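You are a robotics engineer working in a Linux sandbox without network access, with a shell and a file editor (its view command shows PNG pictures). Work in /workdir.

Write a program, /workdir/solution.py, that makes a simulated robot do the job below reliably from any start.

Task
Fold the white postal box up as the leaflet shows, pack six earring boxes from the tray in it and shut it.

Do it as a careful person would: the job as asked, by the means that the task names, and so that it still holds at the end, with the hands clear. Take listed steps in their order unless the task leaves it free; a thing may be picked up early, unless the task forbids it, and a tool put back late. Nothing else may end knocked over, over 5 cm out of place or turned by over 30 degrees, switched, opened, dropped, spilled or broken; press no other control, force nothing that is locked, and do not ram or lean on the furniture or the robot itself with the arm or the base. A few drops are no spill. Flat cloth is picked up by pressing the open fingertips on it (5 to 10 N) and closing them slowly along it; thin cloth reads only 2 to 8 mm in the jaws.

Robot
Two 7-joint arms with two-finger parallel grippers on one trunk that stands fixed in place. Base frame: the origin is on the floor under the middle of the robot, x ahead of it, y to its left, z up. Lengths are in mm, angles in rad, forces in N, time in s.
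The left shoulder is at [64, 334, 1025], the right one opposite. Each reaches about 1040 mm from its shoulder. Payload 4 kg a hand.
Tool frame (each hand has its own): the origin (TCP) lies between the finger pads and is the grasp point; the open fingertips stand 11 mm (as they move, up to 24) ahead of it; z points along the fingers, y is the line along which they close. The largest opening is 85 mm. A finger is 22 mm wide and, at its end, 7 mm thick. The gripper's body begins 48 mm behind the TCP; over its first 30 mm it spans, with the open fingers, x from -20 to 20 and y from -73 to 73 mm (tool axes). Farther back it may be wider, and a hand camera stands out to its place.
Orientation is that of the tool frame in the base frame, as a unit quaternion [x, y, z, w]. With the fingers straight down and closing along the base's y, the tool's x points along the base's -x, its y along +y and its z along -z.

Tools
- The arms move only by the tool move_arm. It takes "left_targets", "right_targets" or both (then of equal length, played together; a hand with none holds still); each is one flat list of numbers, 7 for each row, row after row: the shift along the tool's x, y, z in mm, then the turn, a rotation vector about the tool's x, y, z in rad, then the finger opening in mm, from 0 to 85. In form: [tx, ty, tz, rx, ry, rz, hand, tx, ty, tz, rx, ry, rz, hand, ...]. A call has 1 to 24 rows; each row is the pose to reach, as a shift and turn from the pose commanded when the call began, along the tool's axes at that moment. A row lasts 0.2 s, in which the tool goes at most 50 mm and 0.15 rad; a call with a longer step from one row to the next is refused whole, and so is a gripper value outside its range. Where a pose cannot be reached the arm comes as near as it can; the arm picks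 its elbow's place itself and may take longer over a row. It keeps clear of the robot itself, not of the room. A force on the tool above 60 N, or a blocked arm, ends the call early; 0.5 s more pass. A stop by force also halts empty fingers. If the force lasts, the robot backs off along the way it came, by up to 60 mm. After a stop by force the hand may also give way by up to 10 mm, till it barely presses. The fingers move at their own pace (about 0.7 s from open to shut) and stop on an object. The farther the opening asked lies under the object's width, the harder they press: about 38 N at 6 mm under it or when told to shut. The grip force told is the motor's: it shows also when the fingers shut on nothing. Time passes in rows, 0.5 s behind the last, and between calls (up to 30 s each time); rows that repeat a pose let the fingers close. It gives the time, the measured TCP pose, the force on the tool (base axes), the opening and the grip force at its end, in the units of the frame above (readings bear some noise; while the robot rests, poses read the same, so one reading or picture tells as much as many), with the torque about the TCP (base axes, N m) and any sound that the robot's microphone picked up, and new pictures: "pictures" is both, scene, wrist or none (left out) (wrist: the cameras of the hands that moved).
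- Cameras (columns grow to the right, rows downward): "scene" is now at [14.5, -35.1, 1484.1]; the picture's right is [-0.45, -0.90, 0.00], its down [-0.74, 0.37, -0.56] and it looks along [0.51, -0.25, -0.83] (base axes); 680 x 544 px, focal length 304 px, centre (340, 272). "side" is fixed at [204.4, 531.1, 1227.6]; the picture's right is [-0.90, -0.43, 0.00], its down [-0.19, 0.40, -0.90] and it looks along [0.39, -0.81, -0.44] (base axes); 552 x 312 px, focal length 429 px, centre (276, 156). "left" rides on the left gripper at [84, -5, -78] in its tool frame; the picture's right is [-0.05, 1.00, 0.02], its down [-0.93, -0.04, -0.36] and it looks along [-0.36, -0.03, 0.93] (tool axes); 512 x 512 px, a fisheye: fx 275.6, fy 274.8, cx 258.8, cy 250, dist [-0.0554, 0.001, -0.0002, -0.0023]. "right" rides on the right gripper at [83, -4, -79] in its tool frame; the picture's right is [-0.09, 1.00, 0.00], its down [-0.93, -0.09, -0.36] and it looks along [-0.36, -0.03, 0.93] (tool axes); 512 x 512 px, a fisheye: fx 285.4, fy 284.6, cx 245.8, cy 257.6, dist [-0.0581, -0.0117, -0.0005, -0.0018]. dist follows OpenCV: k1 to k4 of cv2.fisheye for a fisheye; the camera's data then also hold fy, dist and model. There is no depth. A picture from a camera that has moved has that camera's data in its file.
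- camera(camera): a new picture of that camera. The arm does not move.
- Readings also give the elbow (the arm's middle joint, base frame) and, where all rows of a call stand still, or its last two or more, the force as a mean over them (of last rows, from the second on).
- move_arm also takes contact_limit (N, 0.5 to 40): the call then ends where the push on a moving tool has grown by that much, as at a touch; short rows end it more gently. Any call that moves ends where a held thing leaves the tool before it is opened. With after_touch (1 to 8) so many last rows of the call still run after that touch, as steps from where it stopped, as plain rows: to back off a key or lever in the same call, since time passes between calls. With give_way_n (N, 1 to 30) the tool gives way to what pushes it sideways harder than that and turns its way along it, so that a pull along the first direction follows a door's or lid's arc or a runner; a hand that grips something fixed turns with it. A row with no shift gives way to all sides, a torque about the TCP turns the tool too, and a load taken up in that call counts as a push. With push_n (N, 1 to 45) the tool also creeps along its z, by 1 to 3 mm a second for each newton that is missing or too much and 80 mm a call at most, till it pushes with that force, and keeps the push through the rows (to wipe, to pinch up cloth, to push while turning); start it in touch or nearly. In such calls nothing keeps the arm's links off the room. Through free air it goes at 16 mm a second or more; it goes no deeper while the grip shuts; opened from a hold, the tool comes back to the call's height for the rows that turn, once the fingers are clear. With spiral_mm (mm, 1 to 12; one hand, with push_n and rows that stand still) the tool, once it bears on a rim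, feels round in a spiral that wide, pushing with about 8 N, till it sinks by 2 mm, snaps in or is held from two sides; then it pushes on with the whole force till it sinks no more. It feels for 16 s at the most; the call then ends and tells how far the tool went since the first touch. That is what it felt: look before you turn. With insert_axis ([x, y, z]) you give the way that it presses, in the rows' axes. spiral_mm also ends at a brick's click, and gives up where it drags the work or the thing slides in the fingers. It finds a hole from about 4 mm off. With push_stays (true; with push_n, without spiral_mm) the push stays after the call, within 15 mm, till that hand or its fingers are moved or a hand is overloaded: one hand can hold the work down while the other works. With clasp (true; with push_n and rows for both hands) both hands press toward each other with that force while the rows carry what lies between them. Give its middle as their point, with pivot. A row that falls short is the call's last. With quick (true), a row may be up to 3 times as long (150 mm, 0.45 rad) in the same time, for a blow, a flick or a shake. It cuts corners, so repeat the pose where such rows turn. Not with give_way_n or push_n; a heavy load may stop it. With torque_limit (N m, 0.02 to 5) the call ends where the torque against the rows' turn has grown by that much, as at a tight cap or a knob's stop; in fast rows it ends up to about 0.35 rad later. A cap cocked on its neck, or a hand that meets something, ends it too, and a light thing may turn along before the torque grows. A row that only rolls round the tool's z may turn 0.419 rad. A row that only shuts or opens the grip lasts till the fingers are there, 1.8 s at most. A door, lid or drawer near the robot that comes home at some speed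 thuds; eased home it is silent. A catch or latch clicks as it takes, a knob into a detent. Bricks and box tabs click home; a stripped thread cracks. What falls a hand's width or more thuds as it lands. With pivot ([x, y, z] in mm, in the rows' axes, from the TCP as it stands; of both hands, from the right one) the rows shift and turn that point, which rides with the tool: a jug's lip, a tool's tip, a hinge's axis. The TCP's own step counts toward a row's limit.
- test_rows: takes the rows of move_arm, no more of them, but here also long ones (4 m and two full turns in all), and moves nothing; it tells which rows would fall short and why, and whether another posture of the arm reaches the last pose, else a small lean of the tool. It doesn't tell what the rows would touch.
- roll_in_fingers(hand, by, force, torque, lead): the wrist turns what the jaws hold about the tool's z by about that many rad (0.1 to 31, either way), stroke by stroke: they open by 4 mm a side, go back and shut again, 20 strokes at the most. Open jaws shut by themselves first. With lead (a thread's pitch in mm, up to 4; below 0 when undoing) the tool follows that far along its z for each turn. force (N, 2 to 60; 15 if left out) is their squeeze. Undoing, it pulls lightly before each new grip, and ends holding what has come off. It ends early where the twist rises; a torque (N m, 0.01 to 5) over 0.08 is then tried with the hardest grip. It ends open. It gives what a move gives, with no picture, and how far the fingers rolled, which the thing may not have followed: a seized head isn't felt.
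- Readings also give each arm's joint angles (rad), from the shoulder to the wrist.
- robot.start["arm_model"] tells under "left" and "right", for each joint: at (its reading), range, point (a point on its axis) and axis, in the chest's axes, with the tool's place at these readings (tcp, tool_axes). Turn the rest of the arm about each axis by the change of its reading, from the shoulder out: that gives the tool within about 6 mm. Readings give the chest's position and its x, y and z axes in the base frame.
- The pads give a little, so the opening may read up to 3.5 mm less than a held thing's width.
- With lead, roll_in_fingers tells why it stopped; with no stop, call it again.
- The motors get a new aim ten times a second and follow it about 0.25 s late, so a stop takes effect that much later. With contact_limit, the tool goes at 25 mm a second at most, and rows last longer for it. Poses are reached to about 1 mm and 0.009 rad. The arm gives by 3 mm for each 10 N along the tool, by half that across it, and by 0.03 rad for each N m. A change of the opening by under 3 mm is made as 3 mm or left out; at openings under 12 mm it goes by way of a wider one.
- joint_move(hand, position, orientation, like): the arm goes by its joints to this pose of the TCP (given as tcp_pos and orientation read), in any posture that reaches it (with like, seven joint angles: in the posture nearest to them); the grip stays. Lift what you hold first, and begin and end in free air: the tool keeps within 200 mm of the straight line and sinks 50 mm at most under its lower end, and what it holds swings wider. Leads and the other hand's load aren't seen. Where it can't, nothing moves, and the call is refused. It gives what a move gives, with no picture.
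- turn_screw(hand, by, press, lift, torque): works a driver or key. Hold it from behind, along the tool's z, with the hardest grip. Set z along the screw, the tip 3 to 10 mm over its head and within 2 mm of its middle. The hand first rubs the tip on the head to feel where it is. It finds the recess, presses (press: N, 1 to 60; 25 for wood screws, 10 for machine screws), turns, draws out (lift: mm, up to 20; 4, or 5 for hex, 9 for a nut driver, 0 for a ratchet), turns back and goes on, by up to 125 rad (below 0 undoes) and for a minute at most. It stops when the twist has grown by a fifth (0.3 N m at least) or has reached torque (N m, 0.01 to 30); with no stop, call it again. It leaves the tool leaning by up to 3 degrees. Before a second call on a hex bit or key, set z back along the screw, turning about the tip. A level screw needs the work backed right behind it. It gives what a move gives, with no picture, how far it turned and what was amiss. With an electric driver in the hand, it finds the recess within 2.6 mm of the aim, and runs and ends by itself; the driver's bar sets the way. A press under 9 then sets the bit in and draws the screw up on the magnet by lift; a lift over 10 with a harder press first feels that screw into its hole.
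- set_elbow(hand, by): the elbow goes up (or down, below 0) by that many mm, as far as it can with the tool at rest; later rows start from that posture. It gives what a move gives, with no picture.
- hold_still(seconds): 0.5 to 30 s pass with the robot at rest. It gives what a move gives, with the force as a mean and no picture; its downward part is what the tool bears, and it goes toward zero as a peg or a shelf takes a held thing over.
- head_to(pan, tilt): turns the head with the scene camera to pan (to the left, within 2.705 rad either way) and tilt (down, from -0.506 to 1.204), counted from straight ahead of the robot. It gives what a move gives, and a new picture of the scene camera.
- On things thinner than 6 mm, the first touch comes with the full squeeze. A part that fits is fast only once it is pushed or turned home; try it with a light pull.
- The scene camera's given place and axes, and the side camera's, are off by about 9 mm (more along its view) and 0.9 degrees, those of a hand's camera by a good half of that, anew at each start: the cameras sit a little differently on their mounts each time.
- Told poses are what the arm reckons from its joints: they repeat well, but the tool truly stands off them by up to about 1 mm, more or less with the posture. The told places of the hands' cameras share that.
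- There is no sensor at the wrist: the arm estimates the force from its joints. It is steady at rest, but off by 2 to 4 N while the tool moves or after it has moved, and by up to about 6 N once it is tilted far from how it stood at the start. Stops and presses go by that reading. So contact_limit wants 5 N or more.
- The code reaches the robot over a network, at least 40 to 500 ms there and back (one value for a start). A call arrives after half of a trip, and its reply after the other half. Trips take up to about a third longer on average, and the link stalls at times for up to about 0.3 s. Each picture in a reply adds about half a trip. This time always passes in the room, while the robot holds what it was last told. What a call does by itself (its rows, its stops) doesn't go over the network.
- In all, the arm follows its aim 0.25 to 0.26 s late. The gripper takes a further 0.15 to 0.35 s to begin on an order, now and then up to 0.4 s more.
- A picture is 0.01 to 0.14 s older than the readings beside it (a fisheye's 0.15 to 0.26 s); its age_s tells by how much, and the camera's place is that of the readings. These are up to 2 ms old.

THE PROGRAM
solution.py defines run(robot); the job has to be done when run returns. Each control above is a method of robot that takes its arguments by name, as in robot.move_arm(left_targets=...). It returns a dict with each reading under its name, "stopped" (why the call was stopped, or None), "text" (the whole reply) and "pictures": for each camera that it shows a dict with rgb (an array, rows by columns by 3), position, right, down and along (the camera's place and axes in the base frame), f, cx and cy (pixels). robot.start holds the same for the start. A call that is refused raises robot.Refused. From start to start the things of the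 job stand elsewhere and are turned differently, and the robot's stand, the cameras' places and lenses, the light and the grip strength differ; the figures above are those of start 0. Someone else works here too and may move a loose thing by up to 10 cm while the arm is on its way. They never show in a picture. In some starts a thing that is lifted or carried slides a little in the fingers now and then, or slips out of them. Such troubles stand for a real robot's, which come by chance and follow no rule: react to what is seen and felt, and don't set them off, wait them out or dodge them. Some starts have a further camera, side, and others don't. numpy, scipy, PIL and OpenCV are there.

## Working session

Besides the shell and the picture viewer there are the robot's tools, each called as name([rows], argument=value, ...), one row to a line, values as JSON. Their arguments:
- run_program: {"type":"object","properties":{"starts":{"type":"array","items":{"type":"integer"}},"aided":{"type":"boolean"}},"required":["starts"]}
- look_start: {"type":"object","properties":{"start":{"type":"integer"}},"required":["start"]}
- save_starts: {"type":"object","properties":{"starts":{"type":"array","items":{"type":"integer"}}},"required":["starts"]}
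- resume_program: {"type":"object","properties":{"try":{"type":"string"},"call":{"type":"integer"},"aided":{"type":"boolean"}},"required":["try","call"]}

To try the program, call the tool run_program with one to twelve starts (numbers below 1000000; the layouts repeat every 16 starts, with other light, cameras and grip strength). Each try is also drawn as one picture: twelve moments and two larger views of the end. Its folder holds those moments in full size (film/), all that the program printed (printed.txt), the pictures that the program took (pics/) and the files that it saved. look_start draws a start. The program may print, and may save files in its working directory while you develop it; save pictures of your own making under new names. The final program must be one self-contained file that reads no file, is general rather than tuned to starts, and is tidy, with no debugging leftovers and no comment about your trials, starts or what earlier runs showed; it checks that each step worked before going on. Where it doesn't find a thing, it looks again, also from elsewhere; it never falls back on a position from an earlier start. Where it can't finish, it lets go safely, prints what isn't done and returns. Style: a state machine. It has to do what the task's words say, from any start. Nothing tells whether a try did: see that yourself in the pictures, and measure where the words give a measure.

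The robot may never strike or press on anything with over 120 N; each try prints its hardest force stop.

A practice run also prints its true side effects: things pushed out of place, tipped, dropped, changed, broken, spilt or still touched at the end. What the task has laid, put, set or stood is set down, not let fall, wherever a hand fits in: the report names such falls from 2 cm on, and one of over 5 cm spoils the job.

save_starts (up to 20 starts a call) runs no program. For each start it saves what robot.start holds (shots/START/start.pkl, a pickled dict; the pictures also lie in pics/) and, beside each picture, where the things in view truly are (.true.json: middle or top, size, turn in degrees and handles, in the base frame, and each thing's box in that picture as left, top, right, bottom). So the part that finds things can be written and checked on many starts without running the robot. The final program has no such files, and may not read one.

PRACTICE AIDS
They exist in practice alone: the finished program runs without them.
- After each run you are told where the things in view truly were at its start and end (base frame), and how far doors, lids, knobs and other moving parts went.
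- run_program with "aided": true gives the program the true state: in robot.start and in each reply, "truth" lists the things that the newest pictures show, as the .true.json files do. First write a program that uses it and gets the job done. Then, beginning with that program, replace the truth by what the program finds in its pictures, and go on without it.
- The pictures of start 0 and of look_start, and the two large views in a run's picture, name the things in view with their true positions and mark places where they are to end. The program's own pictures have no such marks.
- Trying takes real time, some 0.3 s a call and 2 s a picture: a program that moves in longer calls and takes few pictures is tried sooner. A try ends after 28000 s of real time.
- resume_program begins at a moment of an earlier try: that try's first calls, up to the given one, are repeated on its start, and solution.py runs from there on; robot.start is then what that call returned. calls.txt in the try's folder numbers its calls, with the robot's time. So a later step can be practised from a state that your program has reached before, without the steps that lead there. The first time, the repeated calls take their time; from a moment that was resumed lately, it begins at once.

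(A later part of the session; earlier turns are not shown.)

```bash
cd /workdir; ls; ls dev runs; cat dev/lib1.py; cat dev/lib2.py
```

```text
dev
pics
runs
shots
solution.py
start0
dev:
devlib.py
e1.py
e2.py
e3.py
e4.py
e5.py
e6.py
last.sh
lib0.py
lib1.py
lib2.py
mont.py
p0_head.py
p1_model.py
p2_vision.py
t1.py
vis0.py

runs:
002_start1
003_start1
004_start1
005_start1
006_start1
007_start1
008_start1
009_start1
010_start0
010_start3
010_start4
010_start7
011_start1
012_start1
013_start1
014_start1
015_start1
016_start1
017_start1
018_start1
019_start1
020_start1
021_start1
import math
import numpy as np
import cv2
from scipy.spatial.transform import Rotation as Rot
np.set_printoptions(suppress=True, precision=2, linewidth=200)

def unit(v):
    v = np.asarray(v, float)
    return v / np.linalg.norm(v)

def rot(axis, deg):
    return Rot.from_rotvec(unit(axis) * math.radians(deg)).as_matrix()

X, Y, Z = np.eye(3)
FLIP = np.diag([1., -1., -1.])
HANDS = ('left', 'right')

def reach(g):
    return math.sqrt(57.5 ** 2 - (37 - (85 - g) / 2) ** 2) - 33.

def ori(az, lx, ly):
    """camera azimuth, lean of the hand's body toward x and y (degrees)"""
    return Rot.from_rotvec(np.radians([-ly, lx, 0.])).as_matrix() @ rot(Z, az) @ FLIP

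def unori(R, near):
    up = -R[:, 2]
    h = math.hypot(up[0], up[1])
    l = math.degrees(math.atan2(h, up[2])) * up[:2] / max(h, 1e-9)
    x = Rot.from_rotvec(np.radians([-l[1], l[0], 0.])).as_matrix().T @ R[:, 0]
    az = math.degrees(math.atan2(x[1], x[0]))
    return az + 360 * round((near - az) / 360), l[0], l[1]

# a pose is [x, y, z, az, lx, ly, gap]; xyz is the middle between the finger ends
def tcp(q):
    R = ori(*q[3:6])
    return np.array(q[:3], float) - R[:, 2] * reach(q[6]), R

class Arms:
    def __init__(s, robot):
        s.r = robot
        s.last = robot.start
        s.q = {}
        for h in HANDS:
            j = s.last[h + '_joint angles']
            p = s.last[h + '_tcp_pos']
            near = math.degrees(math.atan2(p[1] - (334 if h == 'left' else -334), p[0] - 64) + (-j[6] if h == 'left' else j[6]))
            s.q[h] = np.array([0, 0, 0, near, 0, 0, min(85., s.last[h + '_finger_gap'])])
            s.sync(h)
        s.n = 0
    def meas(s, h):
        R = Rot.from_quat(s.last[h + '_orientation']).as_matrix()
        g = s.q[h][6]
        return np.r_[np.array(s.last[h + '_tcp_pos']) + R[:, 2] * reach(g), unori(R, s.q[h][3]), g]
    def force(s, h):
        return np.array(s.last[h + '_ft_force'], float)
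    def sync(s, h):
        s.q[h] = s.meas(h)
    def rows(s, paths, **kw):
        a = {}
        for h, path in paths.items():
            flat = []
            p0, R0 = tcp(s.q[h])
            for q in path:
                p, R = tcp(q)
                flat += list(R0.T @ (p - p0)) + list(Rot.from_matrix(R0.T @ R).as_rotvec()) + [q[6]]
            a[h + '_targets'] = [float(v) for v in flat]
        kw.setdefault('pictures', 'none')
        s.last = s.r.move_arm(**a, **kw)
        s.n += 1
        for h, path in paths.items():
            s.q[h] = np.array(path[-1], float)
            if s.last['stopped'] or 'push_n' in kw or np.linalg.norm((s.meas(h) - s.q[h])[:3]) > 15:
                s.sync(h)
        
        extra = [l for l in s.last['text'].split('\n') if not l.startswith(('time', 'left_', 'right_', 'chest', 'head', 'left joints', 'right joints'))]
        extra = [e for e in extra if 'changed by as much' not in e]
        if extra: print('   note:', [e[:150] for e in extra])
        return s.last
    def go(s, left=None, right=None, step=45., turn=0.14, **kw):
        ways = {h: np.atleast_2d(np.array(w, float)) for h, w in (('left', left), ('right', right)) if w is not None}
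        cur = {h: s.q[h] for h in ways}
        paths = {h: [] for h in ways}
        for i in range(max(len(w) for w in ways.values())):
            nxt = {h: w[min(i, len(w) - 1)] for h, w in ways.items()}
            n = 1
            for h in ways:
                d = nxt[h] - cur[h]
                ang = math.radians(np.linalg.norm(d[3:6]))
                n = max(n, math.ceil((np.linalg.norm(d[:3]) + 25 * ang + abs(reach(nxt[h][6]) - reach(cur[h][6]))) / step), math.ceil(ang / turn))
            for h in ways:
                paths[h] += [cur[h] + (nxt[h] - cur[h]) * k / n for k in range(1, n + 1)]
            cur = nxt
        n = len(next(iter(paths.values())))
        pics = kw.pop('pictures', 'none')
        i = 0
        while i < n:
            r = s.rows({h: p[i:i + 24] for h, p in paths.items()}, pictures=pics if i + 24 >= n else 'none', **kw)
            if not r['stopped']:
                i += 24
            elif 'left the tool' in r['stopped']:
                h = next(iter(paths))
                i += 1 + int(np.argmin([np.linalg.norm(q[:6] - s.q[h][:6]) for q in paths[h][i:i + 24]]))
            else:
                break
        return s.last
    def by(s, h, d, **kw):
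        q = s.q[h].copy(); q[:len(d)] += d
        return s.go(**{h: q}, **kw)
    def show(s, tag='', hs=HANDS):
        t = f'[{s.n}] {tag} t={s.last["time"]}'
        for h in HANDS:
            if h[0] not in [k[0] for k in hs]: continue
            m = s.meas(h)
            t += f' | {h[0]} {m[:3].round(1)} e={(m - s.q[h])[:3].round(1)} f={s.force(h).round(1)} g={s.last[h + "_finger_gap"]}'
        print(t)
    def box(s):
        t = [t for t in s.last['truth'] if t['name'] == 'white postal box'][0]
        return t['centre'][0], t['centre'][1], t['foot_top_z'][0], t['yaw'] + 90
    def angles(s):
        return {t['name'][17:]: t['now'] for t in s.last.get('truth', []) if 'now' in t and t['name'].startswith('white')}
    def truth(s, *keys):
        T = [t for t in s.last.get('truth', []) if t['name'] == 'white postal box']
        print('      ', *[f"{t['centre']} {t['yaw'] + 90} {t['tilt']}" for t in T], ' '.join(''.join(w[0] for w in k.split()) + f'={v}' for k, v in sorted(s.angles().items()) if abs(v) > 0.3), s.last.get('sound') or '')
def rad(a): return math.radians(a)
def sin(a): return math.sin(math.radians(a))
def cos(a): return math.cos(math.radians(a))
OTHER = {'left': 'right', 'right': 'left'}

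class W:
    def __init__(s, robot):
        s.r, s.A = robot, Arms(robot)
        s.z = None
    def locate(s):
        s.x, s.y, z, s.yaw = s.A.box()
        if s.z is None: s.z = z + 0.1
    def P(s, h, u, v, w, az, lu=0, lv=0, gap=0):
        R = rot(Z, s.yaw)[:2, :2]
        p = np.array([s.x, s.y]) + R @ [u, v]
        mid = math.degrees(math.atan2(p[1] - (334 if h == 'left' else -334), p[0] - 64))
        a = az + s.yaw
        a += 360 * round((mid - a) / 360)
        return np.r_[p, s.z + w, a, R @ [lu, lv], gap]
    def go(s, h, way, **kw):
        return s.A.go(**{h: way}, **kw)
    def exact(s, h, q):
        s.go(h, q)
        if np.linalg.norm((s.A.meas(h) - q)[:3]) > 0.7:
            s.A.sync(h); s.go(h, q)
    def rise(s, h, w=130):
        q = s.A.q[h].copy(); q[2] = max(q[2], s.z + w)
        s.go(h, q); s.A.sync(h)
    def to(s, h, q, w=130):
        a, b = s.A.q[h].copy(), np.array(q)
        a[2] = max(a[2], s.z + w); b[2] = max(b[2], s.z + w)
        s.go(h, [a, b]); s.A.sync(h); s.exact(h, q)
    def park(s, h, az=None):
        q = s.A.q[h].copy(); sg = 1 if h == 'left' else -1
        s.rise(h)
        s.go(h, [s.x, s.y + sg * 230, s.z + 200, q[3] if az is None else az, 0, 0, q[6]]); s.A.sync(h)
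    def hold(s, h, u, v, az, lean=15, n=35):
        s.to(h, s.P(h, u, v, 3 + 11 * sin(lean) + 6, az, lean * cos(az), lean * sin(az)))
        f0 = s.A.force(h)
        s.A.by(h, [0, 0, -20], contact_limit=6)
        s.go(h, [s.A.q[h]] * 5, push_n=n, push_stays=True); s.log('hold', h)
        q = s.A.q[h].copy(); q[:2] += (s.A.force(h) - f0)[:2] / 1.8
        s.go(h, [q] * 5, push_n=n, push_stays=True); s.log('hold', h)
    def log(s, tag, h, pic=None):
        if pic: s.A.last = {**s.A.last, **s.r.camera(camera=pic)}
        s.A.show(tag, h[0]); s.A.truth()
    def flap_pose(s, h, hinge, out, gap=50):
        def F(d, w):
            return s.P(h, hinge[0] + (d + 11) * cos(out), hinge[1] + (d + 11) * sin(out), w, out, 0, 0, gap)
        def P(a, r, pre=0, up=0):
            return F(r * cos(a) + 1.5 * sin(a) - pre, 1.5 + r * sin(a) - 1.5 * cos(a) + up)
        return F, P
    def lift(s, h, hinge, out, L, gap=50, pre=10, upto=(30, 45, 60)):
        F, P = s.flap_pose(h, hinge, out, gap)
        d = np.array([cos(out + s.yaw), sin(out + s.yaw)])
        def arc(a): return P(a, L, pre * cos(a), -0.6 * pre * sin(a))
        for k in range(3):
            s.to(h, F(L + 6, 7), w=130 if k == 0 else 20)
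            s.go(h, [F(L + 5, -2), F(L - 5, -2)], step=4); s.log('edge', h)
            off = (s.A.meas(h) - P(0, L))[:2] @ d
            s.x += off * d[0]; s.y += off * d[1]
            a = math.degrees(math.asin(12 / L))
            s.go(h, [F(L - pre, -2), arc(a / 2), arc(a)], step=4)
            e = (s.A.meas(h) - s.A.q[h])[:2] @ d
            print('edge off', off, 'bite', e)
            if e > pre / 2: break
        s.go(h, [arc(a) for a in upto], step=5); s.log('lift', h)
        return F, P
    def side(s, h, sg, top=130, wait=30):
        s.hold(OTHER[h], 0, -40 * sg, -90 * sg)
        F, P = s.lift(h, (0, 91.5 * sg), 90 * sg, 37)
        s.go(h, [P(75, 37, 2, -8), P(90, 28, 2)] + [P(a, 28, 2) for a in (105, 120, top)], step=5); s.log('top', h)
        s.A.last = s.r.hold_still(seconds=wait)
        s.go(h, [P(105, 28), P(90, 28), P(90, 28, -25)], step=10); s.log('rest', h)
    def ear(s, h, su, sv, top=160, side=80):
        """su: -1 front, +1 back; sv: +1 left"""
        def P(a, r=32, back=0):
            along = np.array([su * cos(a), -sv * sin(a)]); n = np.array([su * sin(a), sv * cos(a)])
            w = 14
            hv = 91.5 + ((w if a > 90 else 30) - 1.5) * cos(side) / sin(side)
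            corner = np.array([7 * np.tanh(4 * n[0]), 11 * np.tanh(4 * n[1])])
            p = np.array([66 * su, sv * hv]) + r * along + (1.5 + back) * n + corner
            return s.P(h, p[0], p[1], w, 90 * sv)
        s.to(h, P(0, back=10), w=70)
        s.go(h, [P(a) for a in range(0, top + 1, 10)], step=10); s.log('ear top', h)
        s.go(h, [P(a, back=3) for a in range(top - 20, 50, -20)], step=20); s.log('ear rest', h)
        s.rise(h, 70)
    def carry(s, h, sg, x, y, yaw):
        az = 0
        s.to(h, s.P(h, 0, sg * 94, 12, az, gap=40), w=70)
        s.go(h, s.P(h, 0, sg * 91.5, 12, az, gap=0), step=100)
        s.go(h, [s.A.q[h]] * 4); s.log('pinched', h)
        way = []
        s.x, s.y = x, y
        for s.yaw in np.linspace(s.yaw, yaw, 10): way.append(s.P(h, 0, sg * 91.5, 12, az, gap=0))
        s.go(h, way, step=20, turn=0.1); s.log('carried', h)
        s.go(h, [s.P(h, 0, sg * 91.5, 12, az, gap=40)] * 4); s.rise(h, 70); s.log('let go', h)
    def roll_pose(s, h, out, az, hinge_u):
        """outer pad corner at (d_o, w_o), inner pad corner at (d_i, w_i); d outward"""
        def Q(o, i):
            o, i = np.array(o, float), np.array(i, float)
            gap = np.linalg.norm(i - o); tilt = math.degrees(math.atan2(i[1] - o[1], o[0] - i[0]))
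            m = (o + i) / 2
            return s.P(h, hinge_u + m[0] * cos(out), 0, m[1], az, tilt * cos(out), 0, gap)
        return Q
    def front(s, h):
        s.hold(OTHER[h], 50, 0, 0, 20)
        F, P = s.lift(h, (-69, 0), 180, 79.2, gap=40, pre=6.5, upto=(20, 30, 45, 60))
        s.go(h, [P(75, 78.5, 2, -10), P(88, 62, 2)], step=6); s.log('top', h, 'side')
        s.go(h, [P(70, 78.5, 0, -20), P(45, 78.5, -15, -10)], step=10); s.log('rest', h)
    def roll(s, h):
        Q = s.roll_pose(h, 180, -90 if h == 'right' else 90, -69)
        def tilted(i, gap, tilt):
            return Q((i[0] + gap * cos(tilt), i[1] - gap * sin(tilt)), i)
        def R(a, tilt, r=24, press=0):
            top = np.array([-6 * sin(a / 2), 38.5 + 6 * cos(a / 2)])
            i = top + r * np.array([-sin(a), cos(a)]) + (1.5 - press) * np.array([cos(a), sin(a)])
            gap = (1.5 - i[0]) / cos(tilt)
            return tilted(i, gap, tilt)
        s.to(h, tilted((70, 48), 40, 50), w=100); s.log('pre', h, 'side')
        s.go(h, [tilted((40, 58), 40, 50), tilted((5, 62), 40, 50)], step=8); s.log('up', h, 'side')
        for a, t in ((30, 50), (60, 50), (90, 35), (120, 20), (150, 8), (170, 0), (180, 0)):
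            q = R(a, t) if a > 30 else tilted((-10, 62), 40, 50)
            s.go(h, q, step=5); s.go(h, [q] * 2); s.log(f'roll {a}', h, 'side')
        q[6] = 0
        s.go(h, [q] * 5); s.log('shut', h, 'side')
        q[6] = 30
        s.go(h, [q] * 5); s.log('open', h, 'side')
        s.rise(h, 90); s.log('up', h, 'side')
    def chain(s, b, c1, c2, r, off=0):
        p = np.array([0, 1.5]); a = 0
        for L, t in ((37, b), (6, c1), (r, c2)):
            a += t; p = p + L * np.array([cos(a), sin(a)])
        return p + off * np.array([sin(a), -cos(a)])
    def curl(s, h, wait=20):
        az = -90 if h == 'right' else 90
        def G(b, c1, c2, r, gap, off=0):
            d, w = s.chain(b, c1, c2, r, off)
            return s.P(h, -69 - d, 0, w, az, -(90 - b - c1 - c2), 0, gap)
        s.to(h, G(44, 2, 2, 55, 30), w=100)
        s.go(h, G(44, 2, 2, 5, 30), step=15); s.log('straddle', h, 'side')
        s.go(h, [G(44, 2, 2, 5, 0)] * 2, step=100); s.go(h, [s.A.q[h]] * 3); s.log('pinch', h, 'side')
        s.go(h, [G(44 - 30 * t, min(12, 2 + 50 * t), 2 + 88 * t, 5, 0) for t in np.linspace(0.1, 1, 10)], step=8, turn=0.08); s.log('curled', h, 'side')
        s.A.last = s.r.hold_still(seconds=wait); s.log('held', h)
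        s.go(h, [G(14 + 22 * t, 12 - 10 * t, 90 - 35 * t, 5, 0) for t in np.linspace(0.25, 1, 4)], step=8, turn=0.08); s.log('eased', h)
        s.go(h, [G(36, 2, 55, 5, 25)] * 4); s.go(h, G(36, 2, 55, 55, 25)); s.A.sync(h); s.log('off', h, 'side')
    def roll(s, h):
        Q = s.roll_pose(h, 180, -90 if h == 'right' else 90, -69)
        def R(b, c1, c2, tilt, r=24, press=0, gap=None):
            i = s.chain(b, c1, c2, r, 1.5 - press)
            gap = gap or (2 - i[0]) / cos(tilt)
            return Q((i[0] + gap * cos(tilt), i[1] - gap * sin(tilt)), i)
        s.to(h, R(36, 0, 55, 30, press=-18, gap=33), w=90); s.log('pre', h, 'side')
        for q in (R(60, 4, 66, 30, gap=33), R(78, 9, 78, 30, gap=33), R(87, 13, 85, 30, gap=33), R(88, 40, 86, 20, press=2), R(88, 60, 88, 10, press=2), R(89, 75, 89, 4, press=2), R(90, 90, 90, 0)):
            s.go(h, q, step=5); s.go(h, [q] * 2); s.log(f'roll', h, 'side')
        q[6] = 0
        s.go(h, [q] * 5); s.log('shut', h, 'side')
        q[6] = 30
        s.go(h, [q] * 5); s.log('open', h, 'side')
        s.rise(h, 90); s.log('up', h, 'side')
```

```bash
cd /workdir; cat dev/e5.py; echo ------; cat dev/e6.py; echo -----; cat dev/last.sh; cat dev/mont.py
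```

```text
def run(robot):
    w = W(robot); A = w.A
    w.locate()
    w.front('right')
    w.curl('right')
    w.roll('right')
    A.by('right', [0, 0, 0], pictures='both'); A.truth()
------
def run(robot):
    w = W(robot); A = w.A
    w.locate()
    print(robot.start.keys())
    for c in ('left', 'right', 'scene', 'side'):
        w.log(c, 'right', c); print([t['name'][-12:] for t in A.last['truth']])
    for k in range(12):
        A.by('right', [0, 0, -2.5]); w.log('dn', 'right', 'right')
        A.last = {**A.last, **robot.camera(camera='scene')}; A.truth()
-----
#!/bin/bash
cd /workdir/runs; d=$(ls -d [0-9]* | tail -1); echo $d; grep -v "force on the tool changed" $d/printed.txt | cut -c1-${1:-190}
import sys, glob
from PIL import Image, ImageDraw
def mont(files, out='/tmp/m.png', cols=3, scale=1.0, rot=False, crop=None):
    ims=[]
    for f in files:
        im=Image.open(f).convert('RGB')
        if crop: im=im.crop(crop)
        if rot: im=im.rotate(180)
        if scale!=1: im=im.resize((int(im.width*scale),int(im.height*scale)),Image.LANCZOS)
        ImageDraw.Draw(im).text((4,4),f.split('/')[-1],fill=(255,255,0))
        ims.append(im)
    w=max(i.width for i in ims);h=max(i.height for i in ims)
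    cols=min(cols,len(ims))
    W=Image.new('RGB',(w*cols,h*((len(ims)+cols-1)//cols)))
    for k,im in enumerate(ims): W.paste(im,((k%cols)*w,(k//cols)*h))
    W.save(out)
if __name__=='__main__':
    import argparse
    a=argparse.ArgumentParser();a.add_argument('f',nargs='+');a.add_argument('-c',type=int,default=3);a.add_argument('-s',type=float,default=1);a.add_argument('-r',action='store_true');a.add_argument('-o',default='/tmp/m.png');a.add_argument('-k',type=int,nargs=4)
    a=a.parse_args();mont(a.f,a.o,a.c,a.s,a.r,a.k)
```

```bash
cd /workdir; cat dev/p0_head.py dev/p1_model.py dev/p2_vision.py; cat dev/devlib.py; cat dev/t1.py
```

```text
"""Fold a postal box from its flat blank, pack six earring boxes in it and shut it."""
import math

import cv2
import numpy as np
from scipy.spatial.transform import Rotation

HANDS = ('left', 'right')
X, Y, Z = np.eye(3)


def unit(v):
    v = np.asarray(v, float)
    return v / np.linalg.norm(v)


def turn(axis, degrees):
    return Rotation.from_rotvec(np.radians(degrees) * np.asarray(axis, float)).as_matrix()


def heading(degrees):
    return np.array([math.cos(math.radians(degrees)), math.sin(math.radians(degrees))])


def wrap(degrees, half=180.):
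    return (degrees + half) % (2 * half) - half


# ---------------------------------------------------------------- the box
# Box axes: u from the floor's middle toward the lid, v to the left, w up from the table.

CARD = 3.0


def mirrored(half):
    return half + [(u, -v) for u, v in reversed(half)]


def blank_panels():
    """name: (parent, point on the crease, crease axis, outline on the flat blank)."""
    panels = {
        'floor': (None, None, None, mirrored([(-69, 91.5), (69, 91.5)])),
        'front': ('floor', (-69, 0), Y, mirrored([(-106, 92.7), (-69, 92.7)])),
        'top': ('front', (-106, 0), Y, mirrored([(-112, 88.5), (-106, 88.5)])),
        'inner': ('top', (-112, 0), Y, mirrored([(-146.5, 33.5), (-149.5, 35), (-149.5, 65.5), (-146.5, 67),
                                                 (-146.5, 86), (-112, 88.5)])),
        'back': ('floor', (69, 0), -Y, mirrored([(69, 92.7), (106, 92.7)])),
        'lid': ('back', (106, 0), -Y, mirrored([(106, 88), (235, 88)])),
        'tuck': ('lid', (235, 0), -Y, mirrored([(235, 82), (264, 71.3)])),
    }
    for hand, s in zip(HANDS, (1, -1)):
        def sided(points):
            return [(u, s * v) for u, v in points[::s]]
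        panels[hand + ' side'] = ('floor', (0, s * 91.5), s * X,
                                  sided([(-66, 91.5), (-66, 128.5), (66, 128.5), (66, 91.5)]))
        panels[hand + ' front ear'] = (hand + ' side', (-66, 0), Y,
                                       sided([(-112, 94), (-112, 117), (-92, 127), (-66, 127), (-66, 94)]))
        panels[hand + ' back ear'] = (hand + ' side', (66, 0), -Y,
                                      sided([(66, 94), (66, 127), (90, 127), (110, 117), (110, 94)]))
        panels[hand + ' wing'] = ('lid', (0, s * 88), s * X,
                                  sided([(113, 88), (114, 95), (122, 105), (144, 117), (217, 117), (228, 88)]))
    return {k: (p, c, a, np.array(o, float)) for k, (p, c, a, o) in panels.items()}


PANELS = blank_panels()
SLOTS = [np.array([(-65.3, s * 32), (-65.3, s * 68.5), (-61.2, s * 68.5), (-61.2, s * 32)][::-s], float) for s in (1, -1)]


def within(outline, points):
    """Which of the 2-D points lie inside the outline."""
    a, b = outline, np.roll(outline, -1, 0)
    x, y = points[..., 0, None], points[..., 1, None]
    cross = (a[:, 1] > y) != (b[:, 1] > y)
    at = a[:, 0] + (y - a[:, 1]) * (b[:, 0] - a[:, 0]) / np.where(a[:, 1] == b[:, 1], 1, b[:, 1] - a[:, 1])
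    return (cross & (x < at)).sum(-1) % 2 == 1


def outline_samples(spacing=4.):
    """Points along each panel's cut edges and creases: name -> (points, outward normals, is a cut edge)."""
    samples = {}
    for name, (_, _, _, outline) in PANELS.items():
        points, normals = [], []
        for ring in [outline] + (SLOTS if name == 'floor' else []):
            for a, b in zip(ring, np.roll(ring, -1, 0)):
                length = np.linalg.norm(b - a)
                if length > 6:
                    along = (b - a) / length
                    for t in np.linspace(3, length - 3, max(1, round((length - 6) / spacing) + 1)):
                        points.append(a + t * along)
                        normals.append([-along[1], along[0]])
        points, normals = np.array(points), np.array(normals)
        joined = np.zeros(len(points), bool)
        for other, (_, _, _, ring) in PANELS.items():
            if other != name:
                joined |= within(ring, points + 0.5 * normals)
        samples[name] = points, normals, ~joined
    return samples


SAMPLES = outline_samples()


class Box:
    """Where the box is (x, y, z of the table, yaw of u, tip over the back crease) and how far each crease is folded."""

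    def __init__(self, **values):
        self.values = dict.fromkeys(['x', 'y', 'z', 'yaw', 'tip'] + list(PANELS)[1:], 0.)
        self.values.update(values)

    def __getitem__(self, name):
        return self.values[name]

    def changed(self, changes):
        return Box(**{**self.values, **changes})

    def at(self, u, v, w=0.):
        return np.array([self['x'], self['y'], self['z']]) + turn(Z, self['yaw']) @ [u, v, w]

    def local(self, point):
        return turn(Z, -self['yaw']) @ (np.asarray(point) - self.at(0, 0))

    def frames(self):
        """name -> (R, t), which take a point of the flat blank's middle plane to the base frame."""
        frames = {}
        for name, (parent, crease, axis, _) in PANELS.items():
            if parent is None:
                (R, t), crease, axis, angle = (turn(Z, self['yaw']), self.at(0, 0, CARD / 2)), (69, 0), Y, self['tip']
            else:
                (R, t), angle = frames[parent], self[name]
            fold, pivot = turn(axis, angle), np.array([*crease, 0.])
            frames[name] = R @ fold, t + R @ (pivot - fold @ pivot)
        return frames

    def point(self, name, u, v, off=0.):
        R, t = self.frames()[name]
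        return R @ [u, v, off] + t

    def hits(self, eye, points, skip=None):
        """For each point, the share of the way from the eye to it at which the ray first meets card."""
        first = np.full(len(points), np.inf)
        for name, (R, t) in self.frames().items():
            if name == skip:
                continue
            e, p = (eye - t) @ R, (points - t) @ R
            for face in (-CARD / 2, CARD / 2):
                share = (face - e[2]) / np.where(p[:, 2] == e[2], 1e-9, p[:, 2] - e[2])
                met = (share > 0) & within(PANELS[name][3], e[:2] + share[:, None] * (p[:, :2] - e[:2]))
                first = np.where(met, np.minimum(first, share), first)
        return first


# ---------------------------------------------------------------- seeing

class View:
    """One picture with its camera. mount is the camera's own error: a shift (mm) and a turn (degrees)."""

    def __init__(self, picture, name, mount=None, hands=()):
        self.name, self.data, self.hands = name, picture, hands
        self.rgb = np.asarray(picture['rgb'], np.float32)
        self.told = np.array(picture['position'], float)
        self.axes = Rotation.from_matrix(np.array([picture['right'], picture['down'], picture['along']]).T).as_matrix()
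        self.remount(np.zeros(6) if mount is None else mount)
        smooth = cv2.GaussianBlur(self.rgb, (0, 0), 0.7)
        self.light = smooth.min(2)

    def remount(self, mount):
        self.mount = np.array(mount, float)
        self.eye = self.told + self.axes @ self.mount[:3]
        self.R = self.axes @ turn(self.mount[3:], 1.)

    def project(self, points):
        d, c = (np.asarray(points, float) - self.eye) @ self.R, self.data
        r = np.hypot(d[..., 0], d[..., 1]) + 1e-9
        angle = np.arctan2(r, d[..., 2])
        if 'dist' in c:
            bent = angle * np.polyval(list(c['dist'])[::-1] + [1.], angle ** 2)
        else:
            bent = np.tan(np.minimum(angle, 1.3))
        bent = np.where(angle > 1.25, 9., bent) / r
        return np.stack([c['cx'] + c['f'] * bent * d[..., 0], c['cy'] + c.get('fy', c['f']) * bent * d[..., 1]], -1)

    def covers(self, pixels, margin=6):
        h, w = self.light.shape
        inside = (pixels > margin).all(-1) & (pixels < (w - margin, h - margin)).all(-1)
        if 'dist' in self.data:
            inside &= np.linalg.norm(pixels - (self.data['cx'], self.data['cy']), axis=-1) < 1.0 * self.data['f'] - margin
        return inside

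    def unhidden(self, points):
        """Which points no hand or arm hides."""
        clear = np.ones(points.shape[:-1], bool)
        way = points - self.eye
        for middle, R, half in self.hands:
            e, d = (self.eye - middle) @ R, way @ R
            d = np.where(np.abs(d) < 1e-9, 1e-9, d)
            a, b = (-half - e) / d, (half - e) / d
            enter, leave = np.minimum(a, b).max(-1), np.maximum(a, b).min(-1)
            clear &= ~((enter < leave) & (enter > 0) & (enter < 1))
        return clear

    def sample(self, image, pixels):
        pixels = pixels.astype(np.float32)
        return cv2.remap(image, pixels[..., 0], pixels[..., 1], cv2.INTER_LINEAR, borderMode=cv2.BORDER_REPLICATE)


def hand_solids(tcp, R, gap, elbow=None):
    """Boxes (middle, axes, half sizes) that enclose a hand and, given its elbow, its arm."""
    tip = finger_reach(gap)
    parts = [((0, 0, -110), (42, 48, 62)), ((0, 0, -70), (22, 76, 30))]
    for s in (1, -1):
        parts += [((0, s * (gap / 2 + 7), tip - 20), (13, 9, 22)),
                  ((0, s * (gap / 2 + 16), tip - 52), (22, 28, 20))]
    if elbow is not None:
        parts += [((65, 0, -105), (50, 52, 38)), ((0, 0, -260), (55, 55, 110))]
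    solids = [(tcp + R @ middle, R, np.array(half, float)) for middle, half in parts]
    if elbow is not None:
        wrist = tcp - 310 * R[:, 2]
        along = unit(np.array(elbow) - wrist)
        across = unit(np.cross(along, [0.1, 0.2, 1.]))
        solids.append(((wrist + elbow) / 2, np.array([across, np.cross(along, across), along]).T, np.array([60, 60, 220.])))
    return solids


def finger_reach(gap):
    """How far the finger ends stand ahead of the TCP."""
    return math.sqrt(57.5 ** 2 - (gap / 2 - 5.5) ** 2) - 33.


def visible_edges(box, view, panels):
    """Outline points that the view should show with the table or a dark cut edge beyond them."""
    found = []
    frames = box.frames()
    for name in panels:
        R, t = frames[name]
        points, normals, cut = SAMPLES[name]
        facing = (view.eye - t) @ R[:, 2]
        flat = np.c_[points, np.full(len(points), math.copysign(CARD / 2, facing))]
        P, N = flat @ R.T + t, np.c_[normals, np.zeros(len(points))] @ R.T
        sight = view.eye - P
        distance = np.linalg.norm(sight, axis=1)
        good = view.covers(view.project(P)) & (abs(facing) / distance > 0.25)
        for probe in (P - 3 * N, P + 3 * N):
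            good &= view.unhidden(probe)
        good &= box.hits(view.eye, P - 2.5 * N, skip=name) > 0.99
        beyond = box.hits(view.eye, P + 2.5 * N, skip=name)
        edge_shows = cut & ((sight * N).sum(1) / distance > 0.45) & (beyond > 0.99)
        good &= np.isinf(beyond) | edge_shows
        pixels = view.project(P)
        along = view.project(P + np.cross(R[:, 2], N)) - pixels
        across = along[:, ::-1] * (1, -1) / (np.linalg.norm(along, axis=1, keepdims=True) + 1e-9)
        across *= np.sign(((view.project(P + N) - pixels) * across).sum(1, keepdims=True))
        if good.any():
            found.append((name, flat[good], pixels[good], across[good]))
    return found


def find_edges(view, pixels, across, span):
    """Where, within span pixels across the expected edge, white card ends; and whether it does."""
    steps = np.arange(-span - 3, span + 3.01, 0.5)
    light = view.sample(view.light, pixels[:, None] + steps[None, :, None] * across[:, None])
    fall = (light[:, :-4] - light[:, 4:])[:, 3:-3]
    steps = steps[5:-5]
    best = np.argmax(fall[:, 1:-1] * (1 - 0.4 * (steps[1:-1] / span) ** 2), 1) + 1
    rows = np.arange(len(best))
    a, b, c = fall[rows, best - 1], fall[rows, best], fall[rows, best + 1]
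    shift = steps[best] + 0.25 * (a - c) / np.minimum(a - 2 * b + c, -1e-6)
    real = (b >= a) & (b >= c) & (b > 8) & (b > 0.1 * light[rows, best + 2])
    return pixels + np.where(real, shift, 0)[:, None] * across, real


def fit_box(box, views, free, panels=None, spans=(8, 4, 2.5), remount=False):
    """Move the free values (name: how far they may be off) till the outline lies on the pictures' edges.

    Gives the box and the share of its expected outline that was found. With remount the cameras' mounts move too.
    """
    names = list(free)
    cameras = sorted({view.name for view in views}) if remount else []
    loose = np.array([free[n] for n in names] + [5, 5, 5, 0.6, 0.6, 0.6] * len(cameras), float)
    prior = np.array([box[n] for n in names] + [0.] * 6 * len(cameras))
    x = np.r_[prior[:len(names)], [v for c in cameras for v in next(w for w in views if w.name == c).mount]]

    def apply(x):
        for view in views if remount else ():
            at = len(names) + 6 * cameras.index(view.name)
            view.remount(x[at:at + 6])
        return box.changed(dict(zip(names, x)))

    def misses(x):
        frames = apply(x).frames()
        return np.concatenate([((view.project(flat @ frames[name][0].T + frames[name][1]) - seen) * across).sum(1)
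                               for view, name, flat, seen, across in matches])

    for span in spans:
        matches, expected, now = [], 0, apply(x)
        for view in views:
            for name, flat, pixels, across in visible_edges(now, view, panels or PANELS):
                seen, real = find_edges(view, pixels, across, span)
                matches.append((view, name, flat[real], seen[real], across[real]))
                expected += len(real)
        if sum(len(m[2]) for m in matches) < 8:
            return box, 0.
        for step in range(4):
            miss = misses(x)
            if step % 2 == 0:
                slope = np.array([(misses(x + 0.01 * e) - miss) / 0.01 for e in np.eye(len(x))]).T
            weight = 1 / (1 + (miss / (span / 4)) ** 2) ** 2
            x = x - np.linalg.solve(slope.T @ (weight[:, None] * slope) + np.diag(4 / loose ** 2),
                                    slope.T @ (weight * miss) + 4 * (x - prior) / loose ** 2)
    miss = misses(x)
    fit_box.debug = matches, miss
    return apply(x), float((np.abs(miss) < 1.5).sum() / expected)


import pickle, json, time
for f in ('p0_head','p1_model','p2_vision'): exec(open(f'/workdir/dev/{f}.py').read())
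np.set_printoptions(suppress=True, precision=2, linewidth=200)
def view_of(reply, name, mount=None):
    solids=[]
    for h in HANDS:
        solids+=hand_solids(np.array(reply[h+'_tcp_pos']),Rotation.from_quat(reply[h+'_orientation']).as_matrix(),reply[h+'_finger_gap'],None if h==name else reply[h+'_elbow'])
    return View(reply['pictures'][name],name,mount,solids)
def draw(box, view, s=2, panels=None):
    im=cv2.resize(view.rgb.astype(np.uint8),None,fx=s,fy=s,interpolation=cv2.INTER_CUBIC)
    for name,flat,px,ac in visible_edges(box,view,panels or PANELS):
        seen,real=find_edges(view,px,ac,2.5)
        ok=real&(np.linalg.norm(seen-px,axis=1)<1.5)
        for p,r in zip(px,ok): cv2.circle(im,tuple(int(round((v+0.5)*s-0.5)) for v in p),1,(0,255,0) if r else (255,0,0),-1)
    return im[::-1,::-1] if 'dist' in view.data else im
def save(ims,path='/tmp/m.png',cols=3):
    h=max(i.shape[0] for i in ims);w=max(i.shape[1] for i in ims);cols=min(cols,len(ims))
    W=np.zeros((h*((len(ims)+cols-1)//cols),w*cols,3),np.uint8)
    for k,i in enumerate(ims): W[(k//cols)*h:(k//cols)*h+i.shape[0],(k%cols)*w:(k%cols)*w+i.shape[1]]=i
    cv2.imwrite(path,W[:,:,::-1])
exec(open('devlib.py').read())
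res={}
for i in (0,3,4,7):
    d=pickle.load(open(f'../runs/010_start{i}/survey.pkl','rb'))
    T=[t for t in d['start']['truth'] if t['name']=='white postal box'][0]
    views=[view_of(r,tag) for tag,r in d['views'] if tag in HANDS]
    box=Box(x=T['centre'][0],y=T['centre'][1],z=T['foot_top_z'][0],yaw=T['yaw']+90)
    t0=time.time()
    b,q=fit_box(box,views,dict(x=20,y=20,z=20,yaw=5),spans=(14,8,4,2.5,2.5),remount=True)
    m,miss=fit_box.debug
    print(i,T['centre'],T['yaw']+90,T['foot_top_z'],[round(b[k],2) for k in ('x','y','z','yaw')],round(q,2),np.median(abs(miss)).round(2),views[0].mount,views[-1].mount,round(time.time()-t0,1))
    k=0
    for view,name,flat,seen,across in m:
        R,t=b.frames()[name]; P=flat@R.T+t
        mm=miss[k:k+len(flat)];k+=len(flat)
        pts,nr,_=SAMPLES[name]
        for f,p,a,e in zip(flat,P,across,mm):
            j=np.argmin(np.linalg.norm(pts-f[:2],axis=1))
            sc=(view.project(p+R@[*nr[j],0])-view.project(p))@a
            res.setdefault((name.replace('left ','').replace('right ',''),round(nr[j][0],2),round(nr[j][1]*np.sign(f[1]),2), round(f[:2]@nr[j],1)),[]).append(-e/sc)
    if i==0: save([draw(b,v,1.3) for v in views[:6]])
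for k,v in sorted(res.items()): print(k,len(v),np.median(v).round(2),np.std(v).round(2))
```

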